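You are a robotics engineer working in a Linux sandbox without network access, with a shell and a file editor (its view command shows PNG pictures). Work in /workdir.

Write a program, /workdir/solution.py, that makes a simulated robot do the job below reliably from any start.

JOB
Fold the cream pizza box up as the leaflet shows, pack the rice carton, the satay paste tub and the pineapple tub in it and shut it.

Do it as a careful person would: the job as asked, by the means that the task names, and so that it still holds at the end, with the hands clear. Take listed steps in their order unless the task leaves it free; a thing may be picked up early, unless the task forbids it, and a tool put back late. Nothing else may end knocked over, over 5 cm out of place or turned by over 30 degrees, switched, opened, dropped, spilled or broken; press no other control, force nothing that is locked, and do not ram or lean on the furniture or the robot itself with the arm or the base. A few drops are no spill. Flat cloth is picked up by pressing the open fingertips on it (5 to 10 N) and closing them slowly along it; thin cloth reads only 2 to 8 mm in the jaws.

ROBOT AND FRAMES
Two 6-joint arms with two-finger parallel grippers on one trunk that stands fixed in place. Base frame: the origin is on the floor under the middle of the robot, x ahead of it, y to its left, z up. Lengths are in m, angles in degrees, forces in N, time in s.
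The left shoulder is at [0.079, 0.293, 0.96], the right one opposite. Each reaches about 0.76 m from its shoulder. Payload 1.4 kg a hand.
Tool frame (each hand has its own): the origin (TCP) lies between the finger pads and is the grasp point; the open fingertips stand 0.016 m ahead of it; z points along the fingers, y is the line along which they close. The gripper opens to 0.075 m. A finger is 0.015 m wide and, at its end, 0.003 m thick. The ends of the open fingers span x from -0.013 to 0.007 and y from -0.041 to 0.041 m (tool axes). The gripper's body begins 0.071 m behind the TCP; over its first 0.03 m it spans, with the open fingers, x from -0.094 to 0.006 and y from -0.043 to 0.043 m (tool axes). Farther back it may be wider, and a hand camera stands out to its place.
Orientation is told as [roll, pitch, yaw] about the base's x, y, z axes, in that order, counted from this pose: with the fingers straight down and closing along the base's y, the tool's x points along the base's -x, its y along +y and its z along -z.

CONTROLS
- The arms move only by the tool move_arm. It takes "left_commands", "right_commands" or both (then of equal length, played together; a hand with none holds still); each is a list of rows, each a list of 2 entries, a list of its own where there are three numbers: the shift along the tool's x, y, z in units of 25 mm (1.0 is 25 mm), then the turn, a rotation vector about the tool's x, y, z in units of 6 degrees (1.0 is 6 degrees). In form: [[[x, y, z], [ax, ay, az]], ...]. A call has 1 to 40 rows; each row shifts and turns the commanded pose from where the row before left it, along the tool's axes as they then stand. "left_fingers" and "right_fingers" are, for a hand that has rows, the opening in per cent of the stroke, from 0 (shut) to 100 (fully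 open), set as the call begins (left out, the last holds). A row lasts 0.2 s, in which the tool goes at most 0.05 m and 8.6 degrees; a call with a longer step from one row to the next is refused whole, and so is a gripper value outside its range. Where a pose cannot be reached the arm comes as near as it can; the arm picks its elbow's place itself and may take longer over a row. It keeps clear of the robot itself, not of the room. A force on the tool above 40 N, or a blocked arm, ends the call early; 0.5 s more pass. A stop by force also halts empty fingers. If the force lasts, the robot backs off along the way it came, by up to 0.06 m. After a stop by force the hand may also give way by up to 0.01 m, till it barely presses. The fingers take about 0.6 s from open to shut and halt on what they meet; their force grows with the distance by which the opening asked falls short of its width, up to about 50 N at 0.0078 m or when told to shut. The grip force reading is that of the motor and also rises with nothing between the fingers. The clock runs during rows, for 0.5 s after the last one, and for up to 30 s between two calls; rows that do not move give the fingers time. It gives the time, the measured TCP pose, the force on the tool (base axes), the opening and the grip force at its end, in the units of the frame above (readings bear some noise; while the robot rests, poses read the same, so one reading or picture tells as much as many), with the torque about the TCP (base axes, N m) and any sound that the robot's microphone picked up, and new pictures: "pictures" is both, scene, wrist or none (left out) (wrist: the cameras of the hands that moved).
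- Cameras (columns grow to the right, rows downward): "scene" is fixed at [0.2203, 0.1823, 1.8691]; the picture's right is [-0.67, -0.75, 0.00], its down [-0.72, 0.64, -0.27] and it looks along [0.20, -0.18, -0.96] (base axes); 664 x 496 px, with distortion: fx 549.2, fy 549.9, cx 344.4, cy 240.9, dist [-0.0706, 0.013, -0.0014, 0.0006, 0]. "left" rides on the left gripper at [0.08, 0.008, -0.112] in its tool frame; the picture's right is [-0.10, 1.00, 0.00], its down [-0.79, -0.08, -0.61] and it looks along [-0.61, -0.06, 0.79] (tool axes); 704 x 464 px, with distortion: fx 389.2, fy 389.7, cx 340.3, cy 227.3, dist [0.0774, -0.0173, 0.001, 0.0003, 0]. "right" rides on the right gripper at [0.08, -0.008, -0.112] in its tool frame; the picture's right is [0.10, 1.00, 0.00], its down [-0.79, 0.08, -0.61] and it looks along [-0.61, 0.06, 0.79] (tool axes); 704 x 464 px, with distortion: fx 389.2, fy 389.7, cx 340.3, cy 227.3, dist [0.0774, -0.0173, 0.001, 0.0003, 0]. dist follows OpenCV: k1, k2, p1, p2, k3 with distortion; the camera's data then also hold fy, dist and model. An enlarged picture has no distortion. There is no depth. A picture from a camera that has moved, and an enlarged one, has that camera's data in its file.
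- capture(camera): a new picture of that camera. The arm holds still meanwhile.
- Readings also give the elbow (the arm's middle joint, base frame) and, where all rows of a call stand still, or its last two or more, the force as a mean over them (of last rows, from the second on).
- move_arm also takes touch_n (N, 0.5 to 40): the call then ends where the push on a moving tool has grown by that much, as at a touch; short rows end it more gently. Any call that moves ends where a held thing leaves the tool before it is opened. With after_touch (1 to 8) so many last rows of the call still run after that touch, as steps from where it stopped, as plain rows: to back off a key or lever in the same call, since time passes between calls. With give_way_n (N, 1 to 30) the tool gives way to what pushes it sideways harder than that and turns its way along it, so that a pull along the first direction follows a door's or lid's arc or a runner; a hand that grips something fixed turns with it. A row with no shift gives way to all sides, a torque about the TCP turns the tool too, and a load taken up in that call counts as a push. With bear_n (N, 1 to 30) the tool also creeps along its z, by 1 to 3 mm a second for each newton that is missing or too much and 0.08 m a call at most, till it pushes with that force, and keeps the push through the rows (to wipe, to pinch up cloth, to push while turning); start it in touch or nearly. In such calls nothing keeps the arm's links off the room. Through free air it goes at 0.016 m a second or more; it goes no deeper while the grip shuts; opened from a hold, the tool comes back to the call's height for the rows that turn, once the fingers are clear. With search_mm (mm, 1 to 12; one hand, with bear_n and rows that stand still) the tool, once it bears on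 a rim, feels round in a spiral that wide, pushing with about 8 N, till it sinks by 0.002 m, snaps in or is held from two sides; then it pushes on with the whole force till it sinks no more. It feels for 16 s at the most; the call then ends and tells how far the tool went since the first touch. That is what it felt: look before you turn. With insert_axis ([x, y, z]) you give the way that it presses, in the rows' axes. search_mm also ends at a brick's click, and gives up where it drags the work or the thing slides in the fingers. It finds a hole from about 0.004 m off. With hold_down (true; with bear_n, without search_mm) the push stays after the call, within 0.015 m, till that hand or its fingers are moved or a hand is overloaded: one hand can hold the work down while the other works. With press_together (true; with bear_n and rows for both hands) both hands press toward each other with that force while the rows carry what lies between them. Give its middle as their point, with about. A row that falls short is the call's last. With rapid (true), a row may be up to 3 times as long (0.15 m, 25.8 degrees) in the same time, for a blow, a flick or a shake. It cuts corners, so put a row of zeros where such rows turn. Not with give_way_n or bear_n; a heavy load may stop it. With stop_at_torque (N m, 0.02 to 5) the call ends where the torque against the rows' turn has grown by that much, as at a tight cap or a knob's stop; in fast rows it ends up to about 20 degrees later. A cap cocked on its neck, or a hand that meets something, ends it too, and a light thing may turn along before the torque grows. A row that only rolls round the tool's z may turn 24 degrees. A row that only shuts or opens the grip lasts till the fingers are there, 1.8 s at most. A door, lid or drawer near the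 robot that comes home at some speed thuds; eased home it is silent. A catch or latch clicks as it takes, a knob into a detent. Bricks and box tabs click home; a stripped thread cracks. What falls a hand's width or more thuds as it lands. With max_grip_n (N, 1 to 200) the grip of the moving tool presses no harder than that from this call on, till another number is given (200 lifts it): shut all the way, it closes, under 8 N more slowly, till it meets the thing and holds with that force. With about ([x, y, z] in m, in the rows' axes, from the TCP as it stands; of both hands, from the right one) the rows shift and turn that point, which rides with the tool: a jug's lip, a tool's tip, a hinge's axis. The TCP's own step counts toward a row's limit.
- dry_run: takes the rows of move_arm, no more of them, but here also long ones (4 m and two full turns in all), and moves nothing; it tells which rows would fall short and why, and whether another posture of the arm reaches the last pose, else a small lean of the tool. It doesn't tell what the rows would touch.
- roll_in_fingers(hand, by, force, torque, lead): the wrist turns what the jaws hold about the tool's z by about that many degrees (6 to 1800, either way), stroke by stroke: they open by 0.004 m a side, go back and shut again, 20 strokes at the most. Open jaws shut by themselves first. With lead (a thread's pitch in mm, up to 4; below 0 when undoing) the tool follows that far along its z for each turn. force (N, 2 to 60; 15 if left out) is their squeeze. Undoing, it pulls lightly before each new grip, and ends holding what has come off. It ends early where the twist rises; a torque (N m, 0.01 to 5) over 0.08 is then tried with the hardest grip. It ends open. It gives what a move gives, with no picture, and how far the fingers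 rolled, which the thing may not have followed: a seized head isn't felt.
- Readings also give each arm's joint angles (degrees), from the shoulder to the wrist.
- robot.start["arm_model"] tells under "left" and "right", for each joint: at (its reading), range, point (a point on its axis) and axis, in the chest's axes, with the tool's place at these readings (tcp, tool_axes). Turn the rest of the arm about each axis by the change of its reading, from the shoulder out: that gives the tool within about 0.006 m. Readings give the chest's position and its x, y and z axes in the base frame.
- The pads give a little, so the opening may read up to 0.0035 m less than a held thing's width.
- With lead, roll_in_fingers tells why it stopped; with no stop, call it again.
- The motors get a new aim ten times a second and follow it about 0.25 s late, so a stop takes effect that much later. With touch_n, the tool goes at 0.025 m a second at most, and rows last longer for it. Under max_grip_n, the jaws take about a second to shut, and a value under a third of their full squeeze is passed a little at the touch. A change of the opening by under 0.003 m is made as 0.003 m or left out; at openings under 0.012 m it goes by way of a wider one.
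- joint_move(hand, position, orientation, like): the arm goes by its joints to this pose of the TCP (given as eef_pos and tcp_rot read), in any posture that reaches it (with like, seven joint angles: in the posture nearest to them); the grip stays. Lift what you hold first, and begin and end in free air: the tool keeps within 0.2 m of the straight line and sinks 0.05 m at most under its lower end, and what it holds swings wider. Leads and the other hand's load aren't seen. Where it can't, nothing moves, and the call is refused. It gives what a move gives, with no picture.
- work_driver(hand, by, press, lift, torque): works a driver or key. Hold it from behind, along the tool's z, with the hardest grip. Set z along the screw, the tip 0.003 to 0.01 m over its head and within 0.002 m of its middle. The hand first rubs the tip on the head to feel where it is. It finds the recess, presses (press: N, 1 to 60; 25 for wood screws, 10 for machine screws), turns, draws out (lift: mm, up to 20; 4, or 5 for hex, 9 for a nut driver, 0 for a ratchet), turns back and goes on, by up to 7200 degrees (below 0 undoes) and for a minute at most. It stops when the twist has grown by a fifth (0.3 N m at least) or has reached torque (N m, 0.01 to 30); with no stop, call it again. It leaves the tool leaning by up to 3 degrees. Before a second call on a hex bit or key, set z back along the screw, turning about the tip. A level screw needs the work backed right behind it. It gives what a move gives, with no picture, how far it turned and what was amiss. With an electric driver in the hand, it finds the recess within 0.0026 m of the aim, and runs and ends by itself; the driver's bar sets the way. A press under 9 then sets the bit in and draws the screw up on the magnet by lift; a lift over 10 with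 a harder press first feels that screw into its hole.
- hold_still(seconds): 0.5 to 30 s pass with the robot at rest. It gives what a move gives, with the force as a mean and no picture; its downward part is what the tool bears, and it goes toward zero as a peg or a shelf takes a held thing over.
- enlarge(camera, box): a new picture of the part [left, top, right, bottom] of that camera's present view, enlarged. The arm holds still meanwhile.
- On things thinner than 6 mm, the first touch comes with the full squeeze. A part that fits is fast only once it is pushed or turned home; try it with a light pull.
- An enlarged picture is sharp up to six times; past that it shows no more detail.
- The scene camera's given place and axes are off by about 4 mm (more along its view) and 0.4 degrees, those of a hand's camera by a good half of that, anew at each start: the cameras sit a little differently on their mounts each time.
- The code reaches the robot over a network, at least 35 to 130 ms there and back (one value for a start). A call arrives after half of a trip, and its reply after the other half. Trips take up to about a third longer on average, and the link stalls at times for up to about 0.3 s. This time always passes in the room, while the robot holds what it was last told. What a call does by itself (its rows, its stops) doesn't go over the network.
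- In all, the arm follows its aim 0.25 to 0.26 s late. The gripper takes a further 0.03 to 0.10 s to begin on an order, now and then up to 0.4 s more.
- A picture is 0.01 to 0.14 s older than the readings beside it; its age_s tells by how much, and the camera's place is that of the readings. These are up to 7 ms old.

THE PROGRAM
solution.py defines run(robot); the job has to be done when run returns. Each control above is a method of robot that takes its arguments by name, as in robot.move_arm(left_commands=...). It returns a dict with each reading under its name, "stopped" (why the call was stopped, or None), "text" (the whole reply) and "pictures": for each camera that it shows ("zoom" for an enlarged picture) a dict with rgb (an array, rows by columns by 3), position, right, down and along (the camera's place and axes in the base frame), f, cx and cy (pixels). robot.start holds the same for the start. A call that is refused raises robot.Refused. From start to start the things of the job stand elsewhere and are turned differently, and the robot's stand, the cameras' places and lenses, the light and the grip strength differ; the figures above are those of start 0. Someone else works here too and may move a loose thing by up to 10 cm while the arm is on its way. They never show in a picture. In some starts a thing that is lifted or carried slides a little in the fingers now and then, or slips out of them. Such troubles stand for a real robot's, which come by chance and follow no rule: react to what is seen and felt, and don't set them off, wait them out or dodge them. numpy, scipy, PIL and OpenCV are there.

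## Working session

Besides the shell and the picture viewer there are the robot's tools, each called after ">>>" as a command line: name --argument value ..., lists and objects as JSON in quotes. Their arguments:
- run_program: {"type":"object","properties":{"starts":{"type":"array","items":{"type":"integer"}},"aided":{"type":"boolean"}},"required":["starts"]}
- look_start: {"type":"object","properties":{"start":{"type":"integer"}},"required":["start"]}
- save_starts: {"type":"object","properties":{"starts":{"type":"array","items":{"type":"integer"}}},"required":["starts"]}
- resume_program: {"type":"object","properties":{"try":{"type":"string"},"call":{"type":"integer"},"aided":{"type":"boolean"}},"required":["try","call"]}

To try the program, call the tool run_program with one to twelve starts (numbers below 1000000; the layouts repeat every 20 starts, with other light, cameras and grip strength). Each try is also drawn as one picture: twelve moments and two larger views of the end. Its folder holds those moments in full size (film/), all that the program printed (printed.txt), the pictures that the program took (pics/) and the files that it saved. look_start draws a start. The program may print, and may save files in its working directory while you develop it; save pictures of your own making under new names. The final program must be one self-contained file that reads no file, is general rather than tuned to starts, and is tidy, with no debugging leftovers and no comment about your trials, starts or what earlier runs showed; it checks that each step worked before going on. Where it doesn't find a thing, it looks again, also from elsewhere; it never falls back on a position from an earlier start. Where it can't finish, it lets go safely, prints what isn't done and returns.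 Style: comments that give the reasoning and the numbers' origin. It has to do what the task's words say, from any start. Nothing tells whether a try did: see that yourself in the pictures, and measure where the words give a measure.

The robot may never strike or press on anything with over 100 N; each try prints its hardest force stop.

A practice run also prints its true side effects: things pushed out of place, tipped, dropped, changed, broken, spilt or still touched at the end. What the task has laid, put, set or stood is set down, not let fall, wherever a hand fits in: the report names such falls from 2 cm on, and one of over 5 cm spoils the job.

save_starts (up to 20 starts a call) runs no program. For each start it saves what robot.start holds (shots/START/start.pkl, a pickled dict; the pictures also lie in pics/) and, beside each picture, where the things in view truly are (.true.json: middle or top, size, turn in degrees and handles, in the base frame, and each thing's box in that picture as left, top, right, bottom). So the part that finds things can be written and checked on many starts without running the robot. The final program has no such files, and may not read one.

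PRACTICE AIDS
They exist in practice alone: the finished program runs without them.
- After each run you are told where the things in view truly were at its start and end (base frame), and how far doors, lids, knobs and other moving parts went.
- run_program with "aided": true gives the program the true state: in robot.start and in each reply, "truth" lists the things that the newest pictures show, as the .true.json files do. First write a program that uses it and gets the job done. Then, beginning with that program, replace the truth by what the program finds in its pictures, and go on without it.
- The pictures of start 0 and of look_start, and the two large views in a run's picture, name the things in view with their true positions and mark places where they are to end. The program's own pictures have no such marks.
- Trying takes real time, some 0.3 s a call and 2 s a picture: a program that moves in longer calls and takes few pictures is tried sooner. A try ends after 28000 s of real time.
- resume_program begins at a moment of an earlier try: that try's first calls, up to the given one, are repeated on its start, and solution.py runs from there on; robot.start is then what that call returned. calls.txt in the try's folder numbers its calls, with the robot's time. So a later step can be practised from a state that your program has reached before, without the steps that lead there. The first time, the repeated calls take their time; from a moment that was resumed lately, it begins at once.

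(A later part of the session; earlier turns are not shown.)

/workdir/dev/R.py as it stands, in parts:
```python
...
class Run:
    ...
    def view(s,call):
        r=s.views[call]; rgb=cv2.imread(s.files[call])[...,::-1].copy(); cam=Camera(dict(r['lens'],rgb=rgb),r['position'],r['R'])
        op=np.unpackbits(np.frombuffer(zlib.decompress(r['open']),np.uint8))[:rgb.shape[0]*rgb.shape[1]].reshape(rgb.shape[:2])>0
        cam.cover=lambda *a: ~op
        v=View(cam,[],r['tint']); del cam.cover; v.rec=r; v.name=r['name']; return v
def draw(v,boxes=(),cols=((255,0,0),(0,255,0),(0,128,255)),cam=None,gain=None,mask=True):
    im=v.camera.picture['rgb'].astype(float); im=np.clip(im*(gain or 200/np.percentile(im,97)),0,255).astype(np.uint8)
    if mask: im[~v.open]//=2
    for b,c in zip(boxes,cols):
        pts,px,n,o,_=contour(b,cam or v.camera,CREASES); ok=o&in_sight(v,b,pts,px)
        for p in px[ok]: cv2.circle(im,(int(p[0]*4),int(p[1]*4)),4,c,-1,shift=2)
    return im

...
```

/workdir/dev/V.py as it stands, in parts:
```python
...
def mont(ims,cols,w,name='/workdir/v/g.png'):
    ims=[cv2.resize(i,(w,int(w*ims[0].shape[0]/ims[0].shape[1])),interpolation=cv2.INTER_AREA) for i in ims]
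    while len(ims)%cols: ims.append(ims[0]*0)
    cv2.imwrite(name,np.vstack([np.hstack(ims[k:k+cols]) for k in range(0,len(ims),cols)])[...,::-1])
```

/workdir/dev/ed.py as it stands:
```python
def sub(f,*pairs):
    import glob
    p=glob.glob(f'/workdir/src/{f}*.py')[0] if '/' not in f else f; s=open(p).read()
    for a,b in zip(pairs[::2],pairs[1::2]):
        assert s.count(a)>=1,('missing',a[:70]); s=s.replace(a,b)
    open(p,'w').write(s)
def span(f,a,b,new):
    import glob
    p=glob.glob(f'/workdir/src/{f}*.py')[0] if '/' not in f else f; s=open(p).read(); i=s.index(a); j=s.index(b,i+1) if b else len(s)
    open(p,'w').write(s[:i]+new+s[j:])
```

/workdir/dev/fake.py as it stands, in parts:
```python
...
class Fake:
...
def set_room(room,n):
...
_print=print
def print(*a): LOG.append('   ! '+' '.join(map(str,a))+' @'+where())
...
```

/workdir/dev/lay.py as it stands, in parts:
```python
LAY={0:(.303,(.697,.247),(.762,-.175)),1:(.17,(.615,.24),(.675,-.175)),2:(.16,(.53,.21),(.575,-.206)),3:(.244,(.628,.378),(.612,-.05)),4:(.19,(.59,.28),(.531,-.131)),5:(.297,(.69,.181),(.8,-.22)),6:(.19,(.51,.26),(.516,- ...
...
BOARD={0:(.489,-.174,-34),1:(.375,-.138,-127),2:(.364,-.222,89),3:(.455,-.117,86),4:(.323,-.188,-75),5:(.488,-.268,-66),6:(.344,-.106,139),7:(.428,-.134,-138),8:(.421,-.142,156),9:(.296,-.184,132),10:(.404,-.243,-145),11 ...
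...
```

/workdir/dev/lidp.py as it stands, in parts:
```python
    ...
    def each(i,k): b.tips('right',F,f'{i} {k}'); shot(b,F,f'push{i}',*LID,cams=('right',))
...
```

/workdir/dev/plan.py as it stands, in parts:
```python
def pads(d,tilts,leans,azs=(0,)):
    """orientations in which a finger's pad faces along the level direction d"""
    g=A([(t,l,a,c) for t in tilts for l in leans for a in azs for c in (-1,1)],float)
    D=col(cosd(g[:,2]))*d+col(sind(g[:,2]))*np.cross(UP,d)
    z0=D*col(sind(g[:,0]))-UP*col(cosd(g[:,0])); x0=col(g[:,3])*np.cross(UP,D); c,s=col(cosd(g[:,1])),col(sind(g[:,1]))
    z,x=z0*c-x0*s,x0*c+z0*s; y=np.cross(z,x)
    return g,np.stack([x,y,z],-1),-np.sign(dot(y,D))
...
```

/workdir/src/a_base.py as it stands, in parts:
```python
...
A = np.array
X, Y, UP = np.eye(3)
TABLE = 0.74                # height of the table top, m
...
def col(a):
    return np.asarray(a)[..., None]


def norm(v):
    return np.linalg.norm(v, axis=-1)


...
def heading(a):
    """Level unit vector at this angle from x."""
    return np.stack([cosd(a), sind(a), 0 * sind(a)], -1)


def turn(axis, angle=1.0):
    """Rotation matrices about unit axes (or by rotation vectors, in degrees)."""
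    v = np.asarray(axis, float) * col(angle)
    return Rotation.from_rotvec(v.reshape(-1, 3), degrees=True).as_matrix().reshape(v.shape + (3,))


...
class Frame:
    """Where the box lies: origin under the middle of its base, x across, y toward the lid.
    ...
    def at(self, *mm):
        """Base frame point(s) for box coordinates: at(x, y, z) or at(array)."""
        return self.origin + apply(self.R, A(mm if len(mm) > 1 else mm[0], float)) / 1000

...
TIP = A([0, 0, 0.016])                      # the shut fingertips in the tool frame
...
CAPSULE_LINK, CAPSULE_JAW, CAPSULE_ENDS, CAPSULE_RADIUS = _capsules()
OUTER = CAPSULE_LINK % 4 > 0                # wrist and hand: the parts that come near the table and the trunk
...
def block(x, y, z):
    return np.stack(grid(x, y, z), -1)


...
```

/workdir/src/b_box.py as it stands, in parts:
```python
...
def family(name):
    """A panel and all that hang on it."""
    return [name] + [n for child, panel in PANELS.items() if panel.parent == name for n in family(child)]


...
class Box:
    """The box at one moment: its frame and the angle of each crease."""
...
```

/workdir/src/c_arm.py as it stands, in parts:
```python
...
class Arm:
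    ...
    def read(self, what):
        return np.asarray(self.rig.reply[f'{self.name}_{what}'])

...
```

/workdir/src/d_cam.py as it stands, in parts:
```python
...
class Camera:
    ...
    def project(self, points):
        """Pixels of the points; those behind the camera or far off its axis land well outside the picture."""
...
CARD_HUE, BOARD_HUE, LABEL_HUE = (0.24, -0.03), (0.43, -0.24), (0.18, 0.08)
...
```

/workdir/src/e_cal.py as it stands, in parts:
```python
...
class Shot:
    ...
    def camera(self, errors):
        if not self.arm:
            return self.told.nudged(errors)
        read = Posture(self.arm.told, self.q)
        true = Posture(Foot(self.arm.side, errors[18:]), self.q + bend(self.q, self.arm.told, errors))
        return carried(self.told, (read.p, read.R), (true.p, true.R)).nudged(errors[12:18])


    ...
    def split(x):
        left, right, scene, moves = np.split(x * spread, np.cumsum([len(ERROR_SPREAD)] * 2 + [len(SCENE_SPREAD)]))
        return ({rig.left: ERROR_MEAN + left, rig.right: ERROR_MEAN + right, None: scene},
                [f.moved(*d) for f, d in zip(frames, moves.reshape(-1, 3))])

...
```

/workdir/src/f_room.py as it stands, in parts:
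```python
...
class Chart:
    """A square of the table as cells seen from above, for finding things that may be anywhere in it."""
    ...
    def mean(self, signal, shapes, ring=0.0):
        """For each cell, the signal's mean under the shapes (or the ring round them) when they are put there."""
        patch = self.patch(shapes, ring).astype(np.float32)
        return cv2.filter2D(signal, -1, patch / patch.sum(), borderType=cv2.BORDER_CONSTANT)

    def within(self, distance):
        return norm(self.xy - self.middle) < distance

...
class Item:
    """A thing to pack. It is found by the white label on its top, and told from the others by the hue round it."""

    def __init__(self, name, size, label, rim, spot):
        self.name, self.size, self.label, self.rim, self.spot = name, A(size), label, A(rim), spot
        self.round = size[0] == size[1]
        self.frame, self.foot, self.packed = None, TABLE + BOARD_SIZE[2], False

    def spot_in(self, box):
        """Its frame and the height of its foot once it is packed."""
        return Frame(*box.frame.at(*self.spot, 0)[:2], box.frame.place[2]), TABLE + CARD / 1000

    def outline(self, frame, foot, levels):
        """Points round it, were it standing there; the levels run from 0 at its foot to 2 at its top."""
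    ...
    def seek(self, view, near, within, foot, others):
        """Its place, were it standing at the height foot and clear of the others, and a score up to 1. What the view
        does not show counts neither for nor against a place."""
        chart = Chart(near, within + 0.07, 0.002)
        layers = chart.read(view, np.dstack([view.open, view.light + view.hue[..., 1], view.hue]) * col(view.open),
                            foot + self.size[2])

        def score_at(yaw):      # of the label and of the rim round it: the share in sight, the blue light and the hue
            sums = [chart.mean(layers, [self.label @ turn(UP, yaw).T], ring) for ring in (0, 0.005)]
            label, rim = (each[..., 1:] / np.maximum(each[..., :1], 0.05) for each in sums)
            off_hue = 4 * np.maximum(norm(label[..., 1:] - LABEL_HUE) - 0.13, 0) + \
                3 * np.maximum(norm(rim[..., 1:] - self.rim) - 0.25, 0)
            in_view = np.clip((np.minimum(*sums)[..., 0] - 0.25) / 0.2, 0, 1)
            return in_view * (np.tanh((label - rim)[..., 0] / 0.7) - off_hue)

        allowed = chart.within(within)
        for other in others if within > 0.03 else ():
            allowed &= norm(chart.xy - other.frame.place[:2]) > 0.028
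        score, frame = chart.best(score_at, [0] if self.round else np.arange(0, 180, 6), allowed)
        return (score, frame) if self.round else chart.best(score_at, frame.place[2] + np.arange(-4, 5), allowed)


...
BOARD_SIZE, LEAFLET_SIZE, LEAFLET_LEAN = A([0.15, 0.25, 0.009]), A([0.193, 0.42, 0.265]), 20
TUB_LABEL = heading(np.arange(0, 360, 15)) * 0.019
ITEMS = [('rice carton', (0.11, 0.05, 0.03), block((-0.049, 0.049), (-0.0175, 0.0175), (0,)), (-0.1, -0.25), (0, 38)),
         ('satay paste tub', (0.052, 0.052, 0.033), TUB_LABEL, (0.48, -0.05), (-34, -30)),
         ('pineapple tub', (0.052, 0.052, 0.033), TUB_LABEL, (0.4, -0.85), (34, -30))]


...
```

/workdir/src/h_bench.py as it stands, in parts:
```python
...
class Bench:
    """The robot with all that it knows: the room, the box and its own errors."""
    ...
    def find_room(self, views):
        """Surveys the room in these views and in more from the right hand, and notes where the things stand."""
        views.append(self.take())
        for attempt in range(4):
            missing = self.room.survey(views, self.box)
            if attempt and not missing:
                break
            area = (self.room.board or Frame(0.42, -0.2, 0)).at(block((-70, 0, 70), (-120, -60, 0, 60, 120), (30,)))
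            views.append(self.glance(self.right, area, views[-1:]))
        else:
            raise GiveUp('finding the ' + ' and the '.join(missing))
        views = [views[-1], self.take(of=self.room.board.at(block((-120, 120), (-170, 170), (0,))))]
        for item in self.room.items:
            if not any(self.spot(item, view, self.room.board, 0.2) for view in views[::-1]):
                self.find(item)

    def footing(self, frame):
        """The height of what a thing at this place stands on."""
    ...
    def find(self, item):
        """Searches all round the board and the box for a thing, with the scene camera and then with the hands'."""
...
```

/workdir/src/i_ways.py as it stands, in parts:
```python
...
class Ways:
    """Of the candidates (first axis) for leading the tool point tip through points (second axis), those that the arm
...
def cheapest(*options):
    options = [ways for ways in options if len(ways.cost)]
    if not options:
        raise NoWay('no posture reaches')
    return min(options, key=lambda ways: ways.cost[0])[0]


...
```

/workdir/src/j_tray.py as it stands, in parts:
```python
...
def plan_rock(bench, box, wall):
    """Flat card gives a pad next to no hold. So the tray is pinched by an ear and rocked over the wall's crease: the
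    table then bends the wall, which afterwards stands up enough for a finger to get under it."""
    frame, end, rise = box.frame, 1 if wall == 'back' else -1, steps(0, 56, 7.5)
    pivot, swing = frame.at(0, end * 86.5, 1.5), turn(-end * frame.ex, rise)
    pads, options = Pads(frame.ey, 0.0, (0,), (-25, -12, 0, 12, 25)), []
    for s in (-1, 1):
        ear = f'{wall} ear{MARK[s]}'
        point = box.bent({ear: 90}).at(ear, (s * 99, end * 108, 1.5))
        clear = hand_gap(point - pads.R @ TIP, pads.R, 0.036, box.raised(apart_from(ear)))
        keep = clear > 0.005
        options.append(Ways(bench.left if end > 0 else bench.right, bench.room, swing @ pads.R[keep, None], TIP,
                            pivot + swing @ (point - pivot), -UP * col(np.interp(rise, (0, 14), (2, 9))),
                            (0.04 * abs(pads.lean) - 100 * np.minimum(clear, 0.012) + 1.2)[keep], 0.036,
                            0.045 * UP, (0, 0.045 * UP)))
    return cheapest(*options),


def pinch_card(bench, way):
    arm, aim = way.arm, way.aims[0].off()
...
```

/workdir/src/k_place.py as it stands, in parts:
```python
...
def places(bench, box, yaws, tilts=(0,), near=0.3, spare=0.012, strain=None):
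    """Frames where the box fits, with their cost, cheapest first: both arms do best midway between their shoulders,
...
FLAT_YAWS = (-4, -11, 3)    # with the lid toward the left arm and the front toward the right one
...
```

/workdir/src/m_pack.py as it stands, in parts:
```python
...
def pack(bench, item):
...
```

```bash
cd /workdir; cat dev/ed.py; python3 - <<'E'
exec(open('/workdir/dev/ed.py').read())
sub('f_','''    """A thing to pack. It is found by the white label on its top, and told from the others by the hue round it."""

    def __init__(self, name, size, label, rim, spot):
        self.name, self.size, self.label, self.rim, self.spot = name, A(size), label, A(rim), spot
''','''    """A thing to pack. It is found by the white label on its top and the hues round that, whose bounds are rim.

    The tubs differ only in that one is yellow. This decides which is which, but never hides one: both go in alike.
    """

    def __init__(self, name, size, label, rim, yellow, spot):
        self.name, self.size, self.label, self.rim, self.yellow, self.spot = name, A(size), label, A(rim), yellow, spot
''',
'''        chart = Chart(near, within + 0.07, 0.002)
''','''        chart, wide = Chart(near, within + 0.07, 0.002), within > 0.03
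''',
'''            off_hue = 4 * np.maximum(norm(label[..., 1:] - LABEL_HUE) - 0.13, 0) + \\
                3 * np.maximum(norm(rim[..., 1:] - self.rim) - 0.25, 0)
''','''            off_hue = 4 * np.maximum(norm(label[..., 1:] - LABEL_HUE) - 0.13, 0) + \\
                3 * norm(rim[..., 1:] - np.clip(rim[..., 1:], *self.rim)) + \\
                wide * self.yellow * np.clip(rim[..., 2] + 0.35, -0.15, 0.15)
''',
'for other in others if within > 0.03 else ():','for other in others if wide else ():',
'''TUB_LABEL = heading(np.arange(0, 360, 15)) * 0.019
ITEMS = [('rice carton', (0.11, 0.05, 0.03), block((-0.049, 0.049), (-0.0175, 0.0175), (0,)), (-0.1, -0.25), (0, 38)),
         ('satay paste tub', (0.052, 0.052, 0.033), TUB_LABEL, (0.48, -0.05), (-34, -30)),
         ('pineapple tub', (0.052, 0.052, 0.033), TUB_LABEL, (0.4, -0.85), (34, -30))]
''','''CARTON = (0.11, 0.05, 0.03), block((-0.049, 0.049), (-0.0175, 0.0175), (0,)), ((-0.32, -0.47), (0.12, -0.03))
TUB = (0.052, 0.052, 0.033), heading(np.arange(0, 360, 15)) * 0.02, ((0.24, -1.4), (0.62, 0.03))
ITEMS = [('rice carton', *CARTON, 0, (0, 38)), ('satay paste tub', *TUB, -1, (-34, -30)),
         ('pineapple tub', *TUB, 1, (34, -30))]
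''')
sub('h_','''                self.find(item)

    def footing''','''                with suppress(GiveUp):      # it is sought again when its turn comes
                    self.find(item)

    def footing''')
E
cat > /tmp/t7.py <<'E'
exec(open('/workdir/dev/R.py').read())
import sys
res=[];bad=[]
for n in sys.argv[1:]:
    r=Run(n); cs=[c for c,v in r.views.items() if any(k in v['tag'] for k in ('find_room','pack','hover','look_over')) and c in r.files]
    for c in cs:
        v=r.view(c); items=[Item(*i) for i in ITEMS]; T=v.rec['items']
        if len(T)<3: continue
        mid=np.mean([T[i.name][0][:2] for i in items],0)
        for k,it in enumerate(items):
            place,(foot,top),tilt,stamp=T[it.name]; F=Frame(*place)
            if foot>.76: continue
            px=v.camera.project(F.at(1000*it.label)+UP*(top-TABLE)); vis=v.read(v.open,px).mean()
            s,f=it.seek(v,F.origin+A([.03,-.04,0]),.2,foot,[o for o in items if o.frame])
            s,f=it.seek(v,f.origin,.015,foot,[])
            d=1000*norm(f.place[:2]-F.place[:2]); others=[1000*norm(f.place[:2]-A(T[o.name][0][:2])) for o in items]
            kind='ok' if s>.5 and d<18 else 'swap' if s>.5 and k and min(others[1:])<18 else 'FALSE' if s>.5 else 'miss'
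            if s>.5: it.frame=f
            res.append((k,kind,vis>.8,s,d))
            if kind=='FALSE' or (kind!='ok' and vis>.8): bad.append(f'{n}:{c} {k} {kind} s{s:.2f} d{d:.0f} v{vis:.1f}')
from collections import Counter
print(Counter((k,kind,bool(vis)) for k,kind,vis,_,_ in res)); print(bad)
for k in range(3): print(np.percentile([(s,d) for kk,kind,_,s,d in res if kk==k and kind=='ok'],[2,50,90],axis=0).round(2).T)
E
cat dev/V.py | head -8; python3 /tmp/t7.py 094_start0 094_start1 094_start4 094_start5 094_start7 094_start10 094_start12 094_start14 089_start2 089_start3 089_start6 089_start9 089_start19 2>&1 | tail -20; cat /tmp/fk_a.txt | grep ==
```

```text
def sub(f,*pairs):
    import glob
    p=glob.glob(f'/workdir/src/{f}*.py')[0] if '/' not in f else f; s=open(p).read()
    for a,b in zip(pairs[::2],pairs[1::2]):
        assert s.count(a)>=1,('missing',a[:70]); s=s.replace(a,b)
    open(p,'w').write(s)
def span(f,a,b,new):
    import glob
    p=glob.glob(f'/workdir/src/{f}*.py')[0] if '/' not in f else f; s=open(p).read(); i=s.index(a); j=s.index(b,i+1) if b else len(s)
    open(p,'w').write(s[:i]+new+s[j:])
import pickle,glob,time,sys,os,json
os.environ['OMP_NUM_THREADS']='1'
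for _f in sorted(glob.glob('/workdir/src/[a-y]_*.py')): exec(compile(open(_f).read(),_f,'exec'))
np.set_printoptions(precision=3,suppress=True,linewidth=220)
def mont(ims,cols,w,name='/workdir/v/g.png'):
    ims=[cv2.resize(i,(w,int(w*ims[0].shape[0]/ims[0].shape[1])),interpolation=cv2.INTER_AREA) for i in ims]
    while len(ims)%cols: ims.append(ims[0]*0)
    cv2.imwrite(name,np.vstack([np.hstack(ims[k:k+cols]) for k in range(0,len(ims),cols)])[...,::-1])
Counter({(1, 'ok', True): 65, (2, 'ok', True): 58, (0, 'ok', True): 51, (0, 'ok', False): 40, (2, 'miss', False): 35, (1, 'miss', False): 23, (0, 'miss', False): 18, (1, 'swap', False): 16, (2, 'miss', True): 9, (1, 'FALSE', False): 7, (2, 'ok', False): 7, (0, 'FALSE', False): 6, (1, 'ok', False): 5, (2, 'FALSE', True): 5, (0, 'FALSE', True): 1, (2, 'FALSE', False): 1, (2, 'swap', True): 1})
['094_start4:39 0 FALSE s0.83 d45 v1.0', '094_start4:757 1 FALSE s0.60 d176 v0.0', '094_start4:789 0 FALSE s0.59 d78 v0.5', '094_start4:801 2 miss s0.48 d122 v1.0', '094_start5:36 2 miss s0.46 d86 v1.0', '094_start5:39 2 FALSE s0.53 d151 v1.0', '094_start5:42 2 FALSE s0.50 d150 v1.0', '094_start5:46 2 miss s0.42 d123 v1.0', '094_start5:50 2 FALSE s0.51 d146 v0.0', '094_start7:1102 2 miss s0.25 d88 v1.0', '094_start7:1112 1 FALSE s0.56 d162 v0.0', '094_start7:1122 1 FALSE s0.59 d165 v0.0', '094_start7:1124 0 FALSE s0.56 d89 v0.2', '094_start7:1146 0 FALSE s0.68 d246 v0.0', '094_start7:1157 1 FALSE s0.64 d57 v0.0', '094_start7:1166 2 miss s0.47 d124 v1.0', '094_start10:759 2 swap s0.53 d72 v1.0', '094_start10:781 0 FALSE s0.51 d127 v0.0', '094_start10:823 0 FALSE s0.60 d235 v0.0', '094_start10:837 1 FALSE s0.58 d60 v0.0', '094_start12:738 2 FALSE s0.65 d232 v1.0', '094_start12:781 2 FALSE s0.62 d212 v1.0', '094_start12:790 1 FALSE s0.53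 d83 v0.0', '094_start12:800 2 FALSE s0.53 d69 v1.0', '094_start14:688 2 miss s0.04 d75 v1.0', '094_start14:720 0 FALSE s0.59 d115 v0.0', '094_start14:743 1 FALSE s0.52 d60 v0.0', '094_start14:753 2 miss s0.38 d62 v1.0', '089_start3:39 2 miss s0.17 d179 v1.0', '089_start3:41 2 miss s0.21 d133 v1.0']
[[ 0.71  0.84  0.89]
 [ 0.8   5.51 11.04]]
[[0.78 0.88 0.91]
 [0.37 3.38 9.17]]
[[0.64 0.86 0.93]
 [0.89 3.13 8.6 ]]
== 1 ok sim 1022 cpu 52 calls 528 pics 99
== 2 ok sim 961 cpu 41 calls 516 pics 93
== 3 ok sim 990 cpu 46 calls 515 pics 96
== 5 ok sim 968 cpu 47 calls 515 pics 96
== 6 FAIL fold_tray GiveUp folding the front sim 576 cpu 34 calls 293 pics 56
```

```bash
cd /workdir; tail -2 /tmp/fk_a.txt | cut -c1-1500; cat > /tmp/t8.py <<'E'
import sys; exec(open('/workdir/dev/R.py').read())
ims=[]
for a in sys.argv[1:]:
    n,c,k=a.split(':'); r=Run(n); c=int(c); v=r.view(c); im=draw(v); items=[Item(*i) for i in ITEMS]
    for it in items[:int(k)+1]:
        place,(foot,top),tilt,stamp=v.rec['items'][it.name]; F=Frame(*place)
        s,f=it.seek(v,F.origin+A([.03,-.04,0]),.2,foot,[o for o in items if o.frame]); s,f=it.seek(v,f.origin,.015,foot,[])
        if s>.5: it.frame=f
    for G,c in ((F,(255,0,0)),(f,(0,0,255))):
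        px=v.camera.project(G.at(1000*it.label)+UP*(top-TABLE)); cv2.polylines(im,[cv2.convexHull(px.astype(np.int32))],True,c,2)
    ims.append(cv2.resize(im,(704,464)))
mont(ims,3,470)
E
python3 /tmp/t8.py 094_start4:39:0 094_start4:757:1 094_start4:789:0 094_start5:39:2 094_start7:1146:0 094_start7:1157:1 094_start12:738:2 094_start12:781:2 094_start10:823:0 094_start14:720:0 094_start7:1122:1 094_start12:800:2
```

```text
== 6 FAIL fold_tray GiveUp folding the front sim 576 cpu 34 calls 293 pics 56
get_bearings t=44 cpu=1;slide [330, 243, 28, 0];slide [350, 243, -4, 0];lay_out t=126 cpu=3;slide [330, 243, -11, 0];slide [370, 243, 3, 0];! folding the front: there is no place on the table where the arms can do it @fold_tray;! folding the front: there is no place on the table where the arms can do it @fold_tray;! folding the front: there is no place on the table where the arms can do it @fold_tray;! folding the front: there is no place on the table where the arms can do it @fold_tray
```

View /workdir/v/g.png

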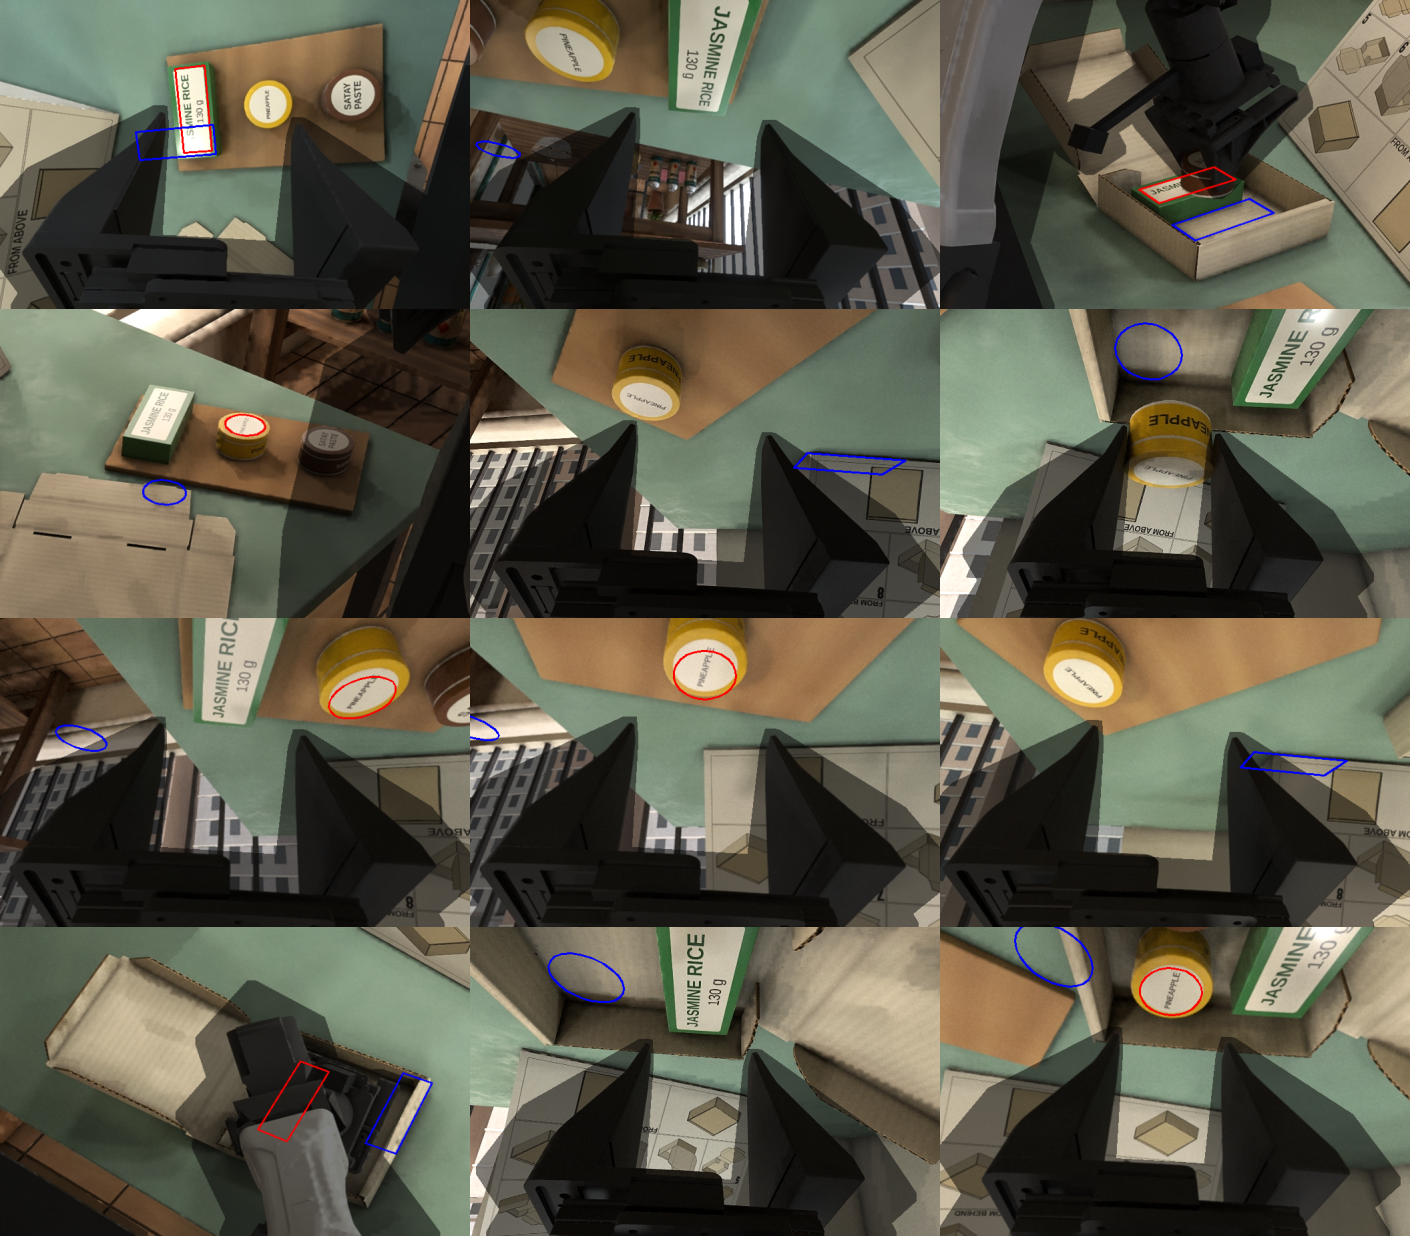

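```bash
cd /workdir; python3 - <<'E'
exec(open('/workdir/dev/ed.py').read())
span('f_','        chart, wide = Chart(near','        allowed = chart.within(within)','''        chart, wide = Chart(near, within + 0.07, 0.002), within > 0.03
        rim_like = ((view.hue > self.rim[0]) & (view.hue < self.rim[1])).all(-1)
        layers = np.dstack([view.open, view.light + view.hue[..., 1], rim_like, view.hue]) * col(view.open)
        layers = chart.read(view, layers, foot + self.size[2])

        def score_at(yaw):      # a white label is far brighter in blue light than any of the rims
            sums = [chart.mean(layers, [self.label @ turn(UP, yaw).T], ring) for ring in (0, 0.005)]
            label, rim = (each[..., 1:] / np.maximum(each[..., :1], 0.05) for each in sums)
            off_hue = 4 * np.maximum(norm(label[..., 2:] - LABEL_HUE) - 0.13, 0) + np.maximum(0.7 - rim[..., 1], 0) + \\
                wide * self.yellow * np.clip(rim[..., 3] + 0.35, -0.15, 0.15)
            in_view = np.interp(np.minimum(*sums)[..., 0], (0.25, 0.45, 1), (0, 0.87, 1))
            return in_view * (np.tanh((label - rim)[..., 0] / 0.7) - off_hue)

''')
sub('f_','((-0.32, -0.47), (0.12, -0.03))','((-0.8, -0.8), (0.08, -0.06))','((0.24, -1.4), (0.62, 0.03))','((0.3, -2.5), (0.8, 0.05))')
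E
sed -i 's/^for k in range(3): print.*/for k in range(3): print(np.percentile([(s,d) for kk,kind,vis,s,d in res if kk==k and kind=="ok"],[1,10,50,90],axis=0).round(2).T)/' /tmp/t7.py
python3 /tmp/t7.py 094_start0 094_start1 094_start4 094_start5 094_start7 094_start10 094_start12 094_start14 089_start2 089_start3 089_start6 089_start9 089_start19 2>&1 | tail -20
```

```text
Counter({(1, 'ok', True): 65, (2, 'ok', True): 56, (0, 'ok', True): 49, (0, 'ok', False): 40, (2, 'miss', False): 36, (1, 'miss', False): 27, (0, 'miss', False): 24, (1, 'swap', False): 18, (2, 'miss', True): 17, (2, 'ok', False): 7, (1, 'ok', False): 5, (0, 'miss', True): 3, (1, 'FALSE', False): 1})
['094_start4:757 1 FALSE s0.55 d169 v0.0', '094_start4:801 2 miss s0.20 d236 v1.0', '094_start4:820 2 miss s0.19 d61 v1.0', '094_start5:36 0 miss s0.27 d23 v1.0', '094_start5:36 2 miss s0.25 d88 v1.0', '094_start5:39 0 miss s0.45 d14 v1.0', '094_start5:39 2 miss s0.40 d254 v1.0', '094_start5:42 0 miss s0.37 d20 v1.0', '094_start5:42 2 miss s0.26 d86 v1.0', '094_start5:46 2 miss s0.17 d126 v1.0', '094_start7:1102 2 miss s-0.00 d189 v1.0', '094_start7:1166 2 miss s0.04 d64 v1.0', '094_start10:759 2 miss s0.46 d72 v1.0', '094_start10:847 2 miss s-0.00 d189 v1.0', '094_start12:738 2 miss s0.28 d75 v1.0', '094_start12:781 2 miss s0.26 d117 v1.0', '094_start12:800 2 miss s0.34 d72 v1.0', '094_start14:688 2 miss s0.04 d75 v1.0', '094_start14:753 2 miss s0.03 d63 v1.0', '089_start3:39 2 miss s-0.00 d189 v1.0', '089_start3:41 2 miss s-0.00 d189 v1.0']
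[[0.6  0.73 0.82 0.85]
 [0.28 1.42 5.42 9.91]]
[[0.69 0.8  0.87 0.91]
 [0.3  0.83 3.28 9.39]]
[[0.63 0.74 0.86 0.92]
 [0.84 1.16 3.13 8.66]]
```

```bash
cd /workdir; cat src/k_place.py; cat dev/fake.py
```

```text
# ------------------------------------------------------------------------------------------------- moving the box

def over_table(box):
    """How far (m) the box's middle has to lie inside the table's edge: by its base, and by most of its near side as
    long as that has yet to be creased."""
    return 0.094 if box['side-'] > 8 else 0.11


def between(start, goal, step=0.012):
    count = int(max(norm(goal.place[:2] - start.place[:2]) / step, abs(goal.place - start.place)[2:].max() / 3)) + 2
    return [Frame(*place) for place in np.linspace(start.place, goal.place, count)]


def fits(bench, box, spare=0.012):
    return bench.room.inside(box.frame.origin) > over_table(box) + spare and bench.room.box_gap(box) > spare


def sweeps_clear(bench, box, goal):
    least = min(0.008, bench.room.box_gap(box) - 0.002)
    return all(bench.room.box_gap(box.put(frame)) > least for frame in between(box.frame, goal, 0.02))


def places(bench, box, yaws, tilts=(0,), near=0.3, spare=0.012, strain=None):
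    """Frames where the box fits, with their cost, cheapest first: both arms do best midway between their shoulders,
    0.32 m ahead of them. near weighs the distance from where the box is; the first of the yaws is preferred.
    strain gives a further cost for many frames at once."""
    spots = A(grid(np.arange(0.32, 0.5, 0.01), np.arange(-0.02, 0.3, 0.0125), yaws, tilts))
    spots = spots[:, bench.room.inside(Frame(*spots).origin) > over_table(box) + spare]
    samples = box.frame.local(thinned(box.cloud(), 0.05))
    x, y, yaw, _ = spots = spots[:, bench.room.gap(Frame(*col(spots)).at(samples)).min(1) > spare]
    cost = 100 * (np.hypot(x - 0.385, 0.6 * (y - 0.05)) + near * norm(np.c_[x, y] - box.frame.place[:2]))
    cost += 0.1 * abs(yaw - yaws[0]) + (strain(Frame(*spots)) if strain and len(x) else 0)
    for i in np.argsort(cost)[:np.isfinite(cost).sum()]:
        if fits(bench, box.put(Frame(*spots[:, i])), spare):
            yield Frame(*spots[:, i]), cost[i]


def best_place(bench, box, plan, candidates, most, enough):
    """Of up to most places, unlike each other, the one where plan comes cheapest. Stops when enough of them do."""
    tried, good = [], []
    for frame, cost in candidates:
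        if all(abs((frame.place - other.place) / [0.025, 0.03, 6, 5]).max() > 1 for other in tried):
            tried.append(frame)
            try:
                good.append((plan(bench, box.put(frame))[0].cost + 0.5 * cost, len(tried), frame))
            except NoWay:
                pass
            if len(tried) == most or len(good) == enough:
                break
    if not good:
        raise NoWay('there is no place on the table where the arms can do it')
    return min(good)[2]


FLAT_YAWS = (-4, -11, 3)    # with the lid toward the left arm and the front toward the right one


def planned(bench, plan, *args):
    """The plan for a step on the blank, which is first slid to a better place if the arms cannot do it here."""
    if fits(bench, bench.box, 0.003):
        try:
            return plan(bench, bench.box, *args)
        except NoWay:
            pass
    bring(bench, best_place(bench, bench.box, lambda *at: plan(*at, *args), places(bench, bench.box, FLAT_YAWS), 20, 3))
    return plan(bench, bench.box, *args)


def drags(arm, bench, frames, spots):
    """Ways to drag the blank with a fingertip. Card slides on the table at half the friction that a pad has on it."""
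    R, lean, place = upright_hands(frames[0], (0, 20, 40), range(0, 360, 45), range(0, 360, 45), range(len(spots)))
    points = A([frame.at(np.c_[spots, [CARD] * len(spots)]) for frame in frames]).swapaxes(0, 1)[place]
    keep = hand_gap(points[:, 0] - R @ TIP, R, 0.0, bench.box.raised()) > 0.01
    travel = np.gradient(points, axis=1)
    forces = 3.7 * travel / col(norm(travel) + 2e-4) - 7 * UP
    on_table = bench.room.inside(points).min(1) > 0.015
    keep, cost = keep & on_table, 0.03 * lean + 0.5 * place
    return Ways(arm, bench.room, R[keep], TIP, points[keep], forces[keep], cost[keep], leave=(-1, 0.03 * UP))


def plan_slide(bench, goal):
    """One finger only shifts the blank; to turn it takes one on the lid and one at the front."""
    frames = between(bench.box.frame, goal)
    if goal.place[2] == bench.box.frame.place[2]:
        return [cheapest(*(drags(arm, bench, frames, [(0, 0), (-45, 45), (-45, -45)]) for arm in bench.arms))]
    front = [(0, -110), (-45, -110)] if bench.box['front'] < 3 else []
    return pair([(drags(bench.left, bench, frames, [(0, 215), (0, 160), (-45, 160)]),
                  drags(bench.right, bench, frames, front + [(0, -30), (-35, -30)]))], together=True)


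def slide(bench, goal):
    """Slides the blank to the goal, or to a stopover from where that can be done."""
    box, here = bench.box, bench.box.frame.place
    goal = Frame(*goal.place[:2], here[2]) if abs(goal.place[2] - here[2]) < 3.5 else goal
    offsets = np.stack(grid(*[np.arange(-0.06, 0.16, 0.02)] * 2), -1)
    stopovers = [Frame(*goal.place[:2] + d, yaw) for d in offsets[np.argsort(norm(offsets))]
                 for yaw in {here[2], goal.place[2]} if norm(goal.place[:2] + d - here[:2]) > 0.025 or yaw != here[2]]
    for leg in [goal] + stopovers:
        if bench.room.inside(leg.origin) > 0.05 and bench.room.box_gap(box.put(leg)) > 0.008 and \
                sweeps_clear(bench, box, leg) and sweeps_clear(bench, box.put(leg), goal):
            try:
                ways = plan_slide(bench, leg)
                break
            except NoWay:
                continue
    else:
        raise NoWay('the blank cannot be slid to where the arms can work on it')
    for way in ways:
        bench.approach(way)
        way.arm.busy = True
    bench.confirm(ways[0].arm)
    for way in ways:
        way.arm.move(way.aims[0].off(0.008 * UP))
        way.arm.settle(1)
    bench.rig.move({w.arm: [w.aims[0].off(), w.aims[0].off(force=-7 * UP)] for w in ways}, {}, 0.004)
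    bench.rig.move({w.arm: w.aims for w in ways}, {}, 0.049)
    for way in ways:
        way.arm.lead(way.aims[-1:])
        way.arm.busy = False
    bench.box = box.put(leg)
    bench.rig.move({w.arm: [w.aims[-1].off(force=-4 * UP), w.aims[-1].off(), w.exit] for w in ways}, {}, 0.012)
    bench.look()


def bring(bench, goal):
    for attempt in range(5):
        off = abs(bench.box.frame.place - goal.place)
        if norm(off[:2]) < 0.008 + 0.004 * attempt and off[2] < 3.5 + attempt and fits(bench, bench.box, 0.004):
            return
        slide(bench, goal)
# offline harness: perfect kinematics, looks return the expected angles
exec(open('/workdir/dev/V.py').read()); exec(open('/workdir/dev/lay.py').read())
import inspect,traceback
class Fake:
    class Refused(Exception): pass
    def __init__(s,n):
        s.start=pickle.load(open(f'/workdir/shots/{n}/start.pkl','rb')); s.r=dict(s.start); s.t=0; s.calls=0; s.pics=0; s.worst=1; s.notes=[]
        s.pose={h:(A(s.r[h+'_eef_pos']),Rotation.from_euler('xyz',s.r[h+'_tcp_rot'],degrees=True).as_matrix()@DOWN) for h in SIDE}
    def rep(s,dt):
        s.t+=dt+.1; s.calls+=1; s.r=dict(s.r,t=s.t,text='',stopped=None)
        for h,(p,R) in s.pose.items():
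            s.r[h+'_eef_pos']=p; s.r[h+'_tcp_rot']=Rotation.from_matrix(R@DOWN).as_euler('xyz',degrees=True)
        return s.r
    def move_arm(s,**k):
        n=0; P={}
        for h in SIDE:
            rows=k.get(h+'_commands'); P[h]=[s.pose[h]]
            if rows:
                n=len(rows); assert 0<n<=40
                for a,b in rows:
                    assert norm(A(a))*.025<=.05 and norm(A(b))*6<=8.6,(a,b)
                    p,R=s.pose[h]; s.pose[h]=(p+R@A(a)*.025,R@turn(A(b)*6)); P[h].append(s.pose[h])
                if h+'_fingers' in k: s.r[h+'_finger_gap']=k[h+'_fingers']*STROKE/100
        C={}
        for h in SIDE:
            q,m=ik(Foot(SIDE[h]),A([p for p,R in P[h]]),A([R for p,R in P[h]])); C[h]=Posture(Foot(SIDE[h]),q).capsules(s.r[h+'_finger_gap'])
            if m.min()<-1.8: s.notes.append(f'{where()} {h} margin {m.min():.1f}')
            if body_gap(C[h]).min()<-.002: s.notes.append(f'{where()} {h} trunk {body_gap(C[h]).min():.3f}')
        g=arms_gap(C['left'],C['right']).min()
        if g<0: s.notes.append(f'{where()} arms {g:.3f}')
        return s.rep(.2*n+.5)
    def joint_move(s,hand,position,orientation,like): return s.rep(1)
    def hold_still(s,seconds): return s.rep(seconds)
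def where(): return '/'.join(f.function for f in inspect.stack()[::-1] if '/src/' in f.filename and f.function not in ('<lambda>','insist','bend_to','_play','move'))
class Dummy: pass
def take(self,arm=None,of=None):
    v=Dummy(); self.rig.robot.pics+=1; self.rig.robot.t+=.1
    v.camera=carried(self.mounts[arm],(np.zeros(3),np.eye(3)),arm.read_pose()) if arm else self.scene
    return v
Bench.take=take
def calibrate(self,count,rough):
    rim=np.vstack([self.box.at(name, flat[~crease]) for name, (flat, _, crease) in EDGES.items()])
    for arm in self.arms:
        self.rest(arm.other); self.tour(arm,rim,count)
Bench.calibrate=calibrate
def find_blank(self): self.box=Box(Frame(*BLANK[self.n]))
Bench.find_blank=find_blank
def set_room(room,n):
    e,a,b=LAY[n]; a,b=A(a),A(b); d=a-b; T=truth0(n)
    room.edge=Frame(e,0,0); room.leaflet=Frame(*(a+b)/2,np.degrees(np.arctan2(-d[0],d[1]))); room.board=Frame(*BOARD[n])
    for it,y in zip(room.items,(1,-1,0)):
        t=T.get(it.name)
        if t: it.frame=Frame(*t['centre'][:2],t['yaw'])
        else: it.frame=None
    known=[(it,y) for it,y in zip(room.items,(1,-1,0)) if it.frame and y]
    sg=np.sign(room.board.local(known[0][0].frame.origin)[1])*known[0][1] if known else 1
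    for it,y in zip(room.items,(1,-1,0)):
        if not it.frame: it.frame=Frame(*room.board.at(0,86*y*sg,0)[:2],BOARD[n][2])
def find_room(self,views): set_room(self.room,self.n)
Bench.find_room=find_room
Bench.spot=lambda self,item,*a: True
agreement=lambda *a: 1
def track(self,views,box,doubts):
    for s in '+-':
        if any('wing'+s in d for d in doubts):
            fr=[f for f in inspect.stack() if f.function=='fold_wing'][0].frame.f_locals; box=box.bent({'wing'+s:88 if abs(fr['way'].aims[-1].R[:,2]@box.placed('lid')[0][:,0])>.3 else 57}); LOG.append(f'   wing{s} -> {box["wing"+s]} cost {fr["way"].cost:.1f} grip {self.grip}')
    return box
Bench.track=track
Bench.confirm=lambda self,*a,**k: None
_grip=Arm.grip
def grip(self,opening,*a,**k):
    g=_grip(self,opening,*a,**k); f=inspect.stack()[1]
    if opening==0:
        g={'take_tray':.01,'pinch_card':.002,'pack':.05,'seat_inner_wall':.009}.get(f.function,g); self.rig.robot.r[self.name+'_finger_gap']=g
        if f.function=='seat_inner_wall': self.rig.clicks+=2
    return g
Arm.grip=grip
Arm.settle=lambda self,*a,**k: self.move(self.aim)
def lead(self,aims,*a,**k):
    for aim in aims: self.move(aim,step=.02); self.rig.robot.t+=.8
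    return 0
Arm.lead=lead
_read=Arm.read
Arm.read=lambda self,what: np.zeros(3) if what=='ft_force' else _read(self,what)
VERB=int(os.environ.get('VERB',0))
def timed(name):
    f=globals()[name]
    def g(bench,*a,**k):
        t=time.process_time(); t0=bench.rig.robot.t
        try: return f(bench,*a,**k)
        finally:
            if VERB or name in ('slide','carry','fetch'): LOG.append(f'{name} {(bench.box.frame.place*[1000,1000,1,1]).round().astype(int).tolist()}')
    globals()[name]=g
for nm in 'slide tip_blank raise_side fold_ear rock_tray curl_front lock_front take_tray raise_lid fold_wing fold_flap carry fetch pack shut'.split(): timed(nm)
_print=print
def print(*a): LOG.append('   ! '+' '.join(map(str,a))+' @'+where())
def trial(n,first=0):
    global LOG,B; LOG=[]; r=Fake(n); B=b=Bench(r); b.n=n; t=time.process_time(); res='ok'
    try:
        for st in STAGES:
            t1=time.process_time(); st(b); LOG.append(f'  {st.__name__} t={r.t:.0f} cpu={time.process_time()-t1:.0f}')
    except Exception as e:
        res=f'FAIL {st.__name__} {type(e).__name__} {e}'
        if not isinstance(e,(Setback,GiveUp)) or VERB: LOG.append(traceback.format_exc()[-350:])
    _print(f'== {n} {res} sim {r.t:.0f} cpu {time.process_time()-t:.0f} calls {r.calls} pics {r.pics}'); _print(';'.join(x.strip() for x in LOG+['   # '+x for x in r.notes[:8]]),flush=True)
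if __name__=='__main__' and len(sys.argv)>1:
    for n in sys.argv[1:]: trial(int(n))
```

```bash
cd /workdir; sed -i 's/((-0.8, -0.8), (0.08, -0.06))/((-0.8, -0.8), (0.11, -0.01))/' src/f_room.py; (python3 /tmp/t7.py 094_start0 094_start1 094_start4 094_start5 094_start7 094_start10 094_start12 094_start14 2>&1 | cut -c1-900 > /tmp/t7.txt &) ; cat > /tmp/d1.py <<'E'
import sys; sys.argv=sys.argv[:1]
exec(open('/workdir/dev/fake.py').read())
LOG=[]; r=Fake(6); b=Bench(r); b.n=6; set_room(b.room,6)
ang={k:88. for k in family('side-')+family('side+')}
bg=body_gap
for pl in ((.33,.243,-11),(.37,.243,3),(.35,.243,-4)):
    b.box=Box(Frame(*pl),ang)
    def spy(c):
        x, y, z = np.moveaxis(c[..., OUTER, :, :], -1, 0)
        plate = np.hypot(np.maximum(x - 0.163, 0), np.maximum(z - 0.865, 0))
        trunk = (plate.min(-1) - CAPSULE_RADIUS[OUTER]).min(-1)
        mast = (np.hypot(c[..., 0] + 0.04, c[..., 1]).min(-1) - CAPSULE_RADIUS).min(-1) - 0.04
        if len(c): _print(' n',len(c),'trunk',trunk.min((1,2)),'mast',mast.min((1,2)),'all',bg(c).min((1,2)))
        else: _print(' none')
        return bg(c)
    body_gap=spy
    _sl=slack
    try: _print(pl,plan_rock(b,b.box,'front')[0].cost)
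    except NoWay as e: _print(pl,e)
_print([ (f.place.round(3).tolist(),round(c,1)) for f,c in list(places(b,b.box,FLAT_YAWS))[:60:6]])
_print(LAY[6],BOARD[6])
E
python3 /tmp/d1.py; grep -A0 -E 'rock_tray' runs/089_start6/log.txt | head -3
```

```text
 n 2 trunk [-0.012 -0.026] mast [0.09  0.064] all [-0.012 -0.026]
 none
(0.33, 0.243, -11) no posture reaches
 n 1 trunk [-0.012] mast [0.099] all [-0.012]
 none
(0.37, 0.243, 3) no posture reaches
 n 2 trunk [-0.012 -0.012] mast [0.108 0.081] all [-0.012 -0.012]
 none
(0.35, 0.243, -4) no posture reaches
[([0.35, 0.243, -4.0, 0.0], np.float64(12.1)), ([0.37, 0.243, 3.0, 0.0], np.float64(12.9)), ([0.39, 0.243, 3.0, 0.0], np.float64(13.5)), ([0.38, 0.255, 3.0, 0.0], np.float64(14.0)), ([0.35, 0.268, -4.0, 0.0], np.float64(14.2)), ([0.37, 0.268, 3.0, 0.0], np.float64(14.8)), ([0.38, 0.268, 3.0, 0.0], np.float64(14.9)), ([0.35, 0.28, -4.0, 0.0], np.float64(15.3)), ([0.33, 0.268, 3.0, 0.0], np.float64(15.8)), ([0.39, 0.28, 3.0, 0.0], np.float64(16.1))]
(0.19, (0.51, 0.26), (0.516, -0.175)) (0.344, -0.106, 139)
```

```bash
cd /workdir; python3 - <<'E'
exec(open('/workdir/dev/ed.py').read())
span('j_',"        keep = clear > 0.005\n        options.append(Ways(bench.left if end","    return cheapest(*options),\n\n\ndef pinch_card",
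'''        keep = clear > 0.005
        cost = (0.04 * abs(pads.lean) - 100 * np.minimum(clear, 0.012) + 1.2)[keep]
        options += [Ways(arm, bench.room, swing @ pads.R[keep, None], TIP, pivot + swing @ (point - pivot),
                         -UP * col(np.interp(rise, (0, 14), (2, 9))), cost + 2 * (arm.side != end), 0.036, 0.045 * UP,
                         (0, 0.045 * UP)) for arm in bench.arms]
''')
E
python3 /tmp/d1.py | head -20; cat /tmp/t7.txt; dev/lg 094_start0 | grep -n -E 'curl|lock' | head -40 | cut -c1-250
```

```text
 n 3 trunk [-0.012 -0.012 -0.012] mast [0.132 0.114 0.089] all [-0.012 -0.012 -0.012]
 n 2 trunk [-0.012 -0.026] mast [0.09  0.064] all [-0.012 -0.026]
 none
 none
(0.33, 0.243, -11) no posture reaches
 n 2 trunk [ 0.015 -0.012] mast [0.186 0.156] all [ 0.015 -0.012]
 n 1 trunk [-0.012] mast [0.099] all [-0.012]
 none
 none
(0.37, 0.243, 3) no posture reaches
 n 2 trunk [-0.012 -0.012] mast [0.148 0.125] all [-0.012 -0.012]
 n 2 trunk [-0.012 -0.012] mast [0.108 0.081] all [-0.012 -0.012]
 none
 none
(0.35, 0.243, -4) no posture reaches
[([0.35, 0.243, -4.0, 0.0], np.float64(12.1)), ([0.37, 0.243, 3.0, 0.0], np.float64(12.9)), ([0.39, 0.243, 3.0, 0.0], np.float64(13.5)), ([0.38, 0.255, 3.0, 0.0], np.float64(14.0)), ([0.35, 0.268, -4.0, 0.0], np.float64(14.2)), ([0.37, 0.268, 3.0, 0.0], np.float64(14.8)), ([0.38, 0.268, 3.0, 0.0], np.float64(14.9)), ([0.35, 0.28, -4.0, 0.0], np.float64(15.3)), ([0.33, 0.268, 3.0, 0.0], np.float64(15.8)), ([0.39, 0.28, 3.0, 0.0], np.float64(16.1))]
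(0.19, (0.51, 0.26), (0.516, -0.175)) (0.344, -0.106, 139)
13:[267 473] ~ fold_tray/raise_side/lead/push/play stopped in row 1 (right hand): the arm was blocked (hand on something outside) []
14:[267 473] !! folding the side-: stopped in row 1 (right hand): the arm was blocked (hand on something outside)
17:[302 523] ~ fold_tray/raise_side/lead/push/play stopped in row 1 (right hand): the arm was blocked (hand on something outside) []
18:[302 523] !! folding the side-: stopped in row 1 (right hand): the arm was blocked (hand on something outside)
26:[546 848] curl_front  -> 423,181,5  -> 419,187,2 F52
27:[573 894] curl_front  -> 419,187,2 s-74 F57 T32
28:[612 946] curl_front  -> 419,186,2
29:[638 984] curl_front
30:[665 1024] lock_front  -> 419,186,2 s+82 s-84 T38 |I+78
31:[700 1062] lock_front  -> 419,186,2  |I+77  -> 419,213,1 s+74 s-74 |1 -25 -0 -0 F+31 I-28 be--95 w-+10 be+-28
32:[735 1104] lock_front  -> 419,213,1  |F+31 I-29 be--93 be+-28
34:[738 1113] !! locking the front wall: the box has been moved
36:[752 1137] lock_front  -> 419,213,1  |F+32 I-29  -> 419,213,1 s+82 s-82
41:    <run_path>.GiveUp: locking the front wall
```

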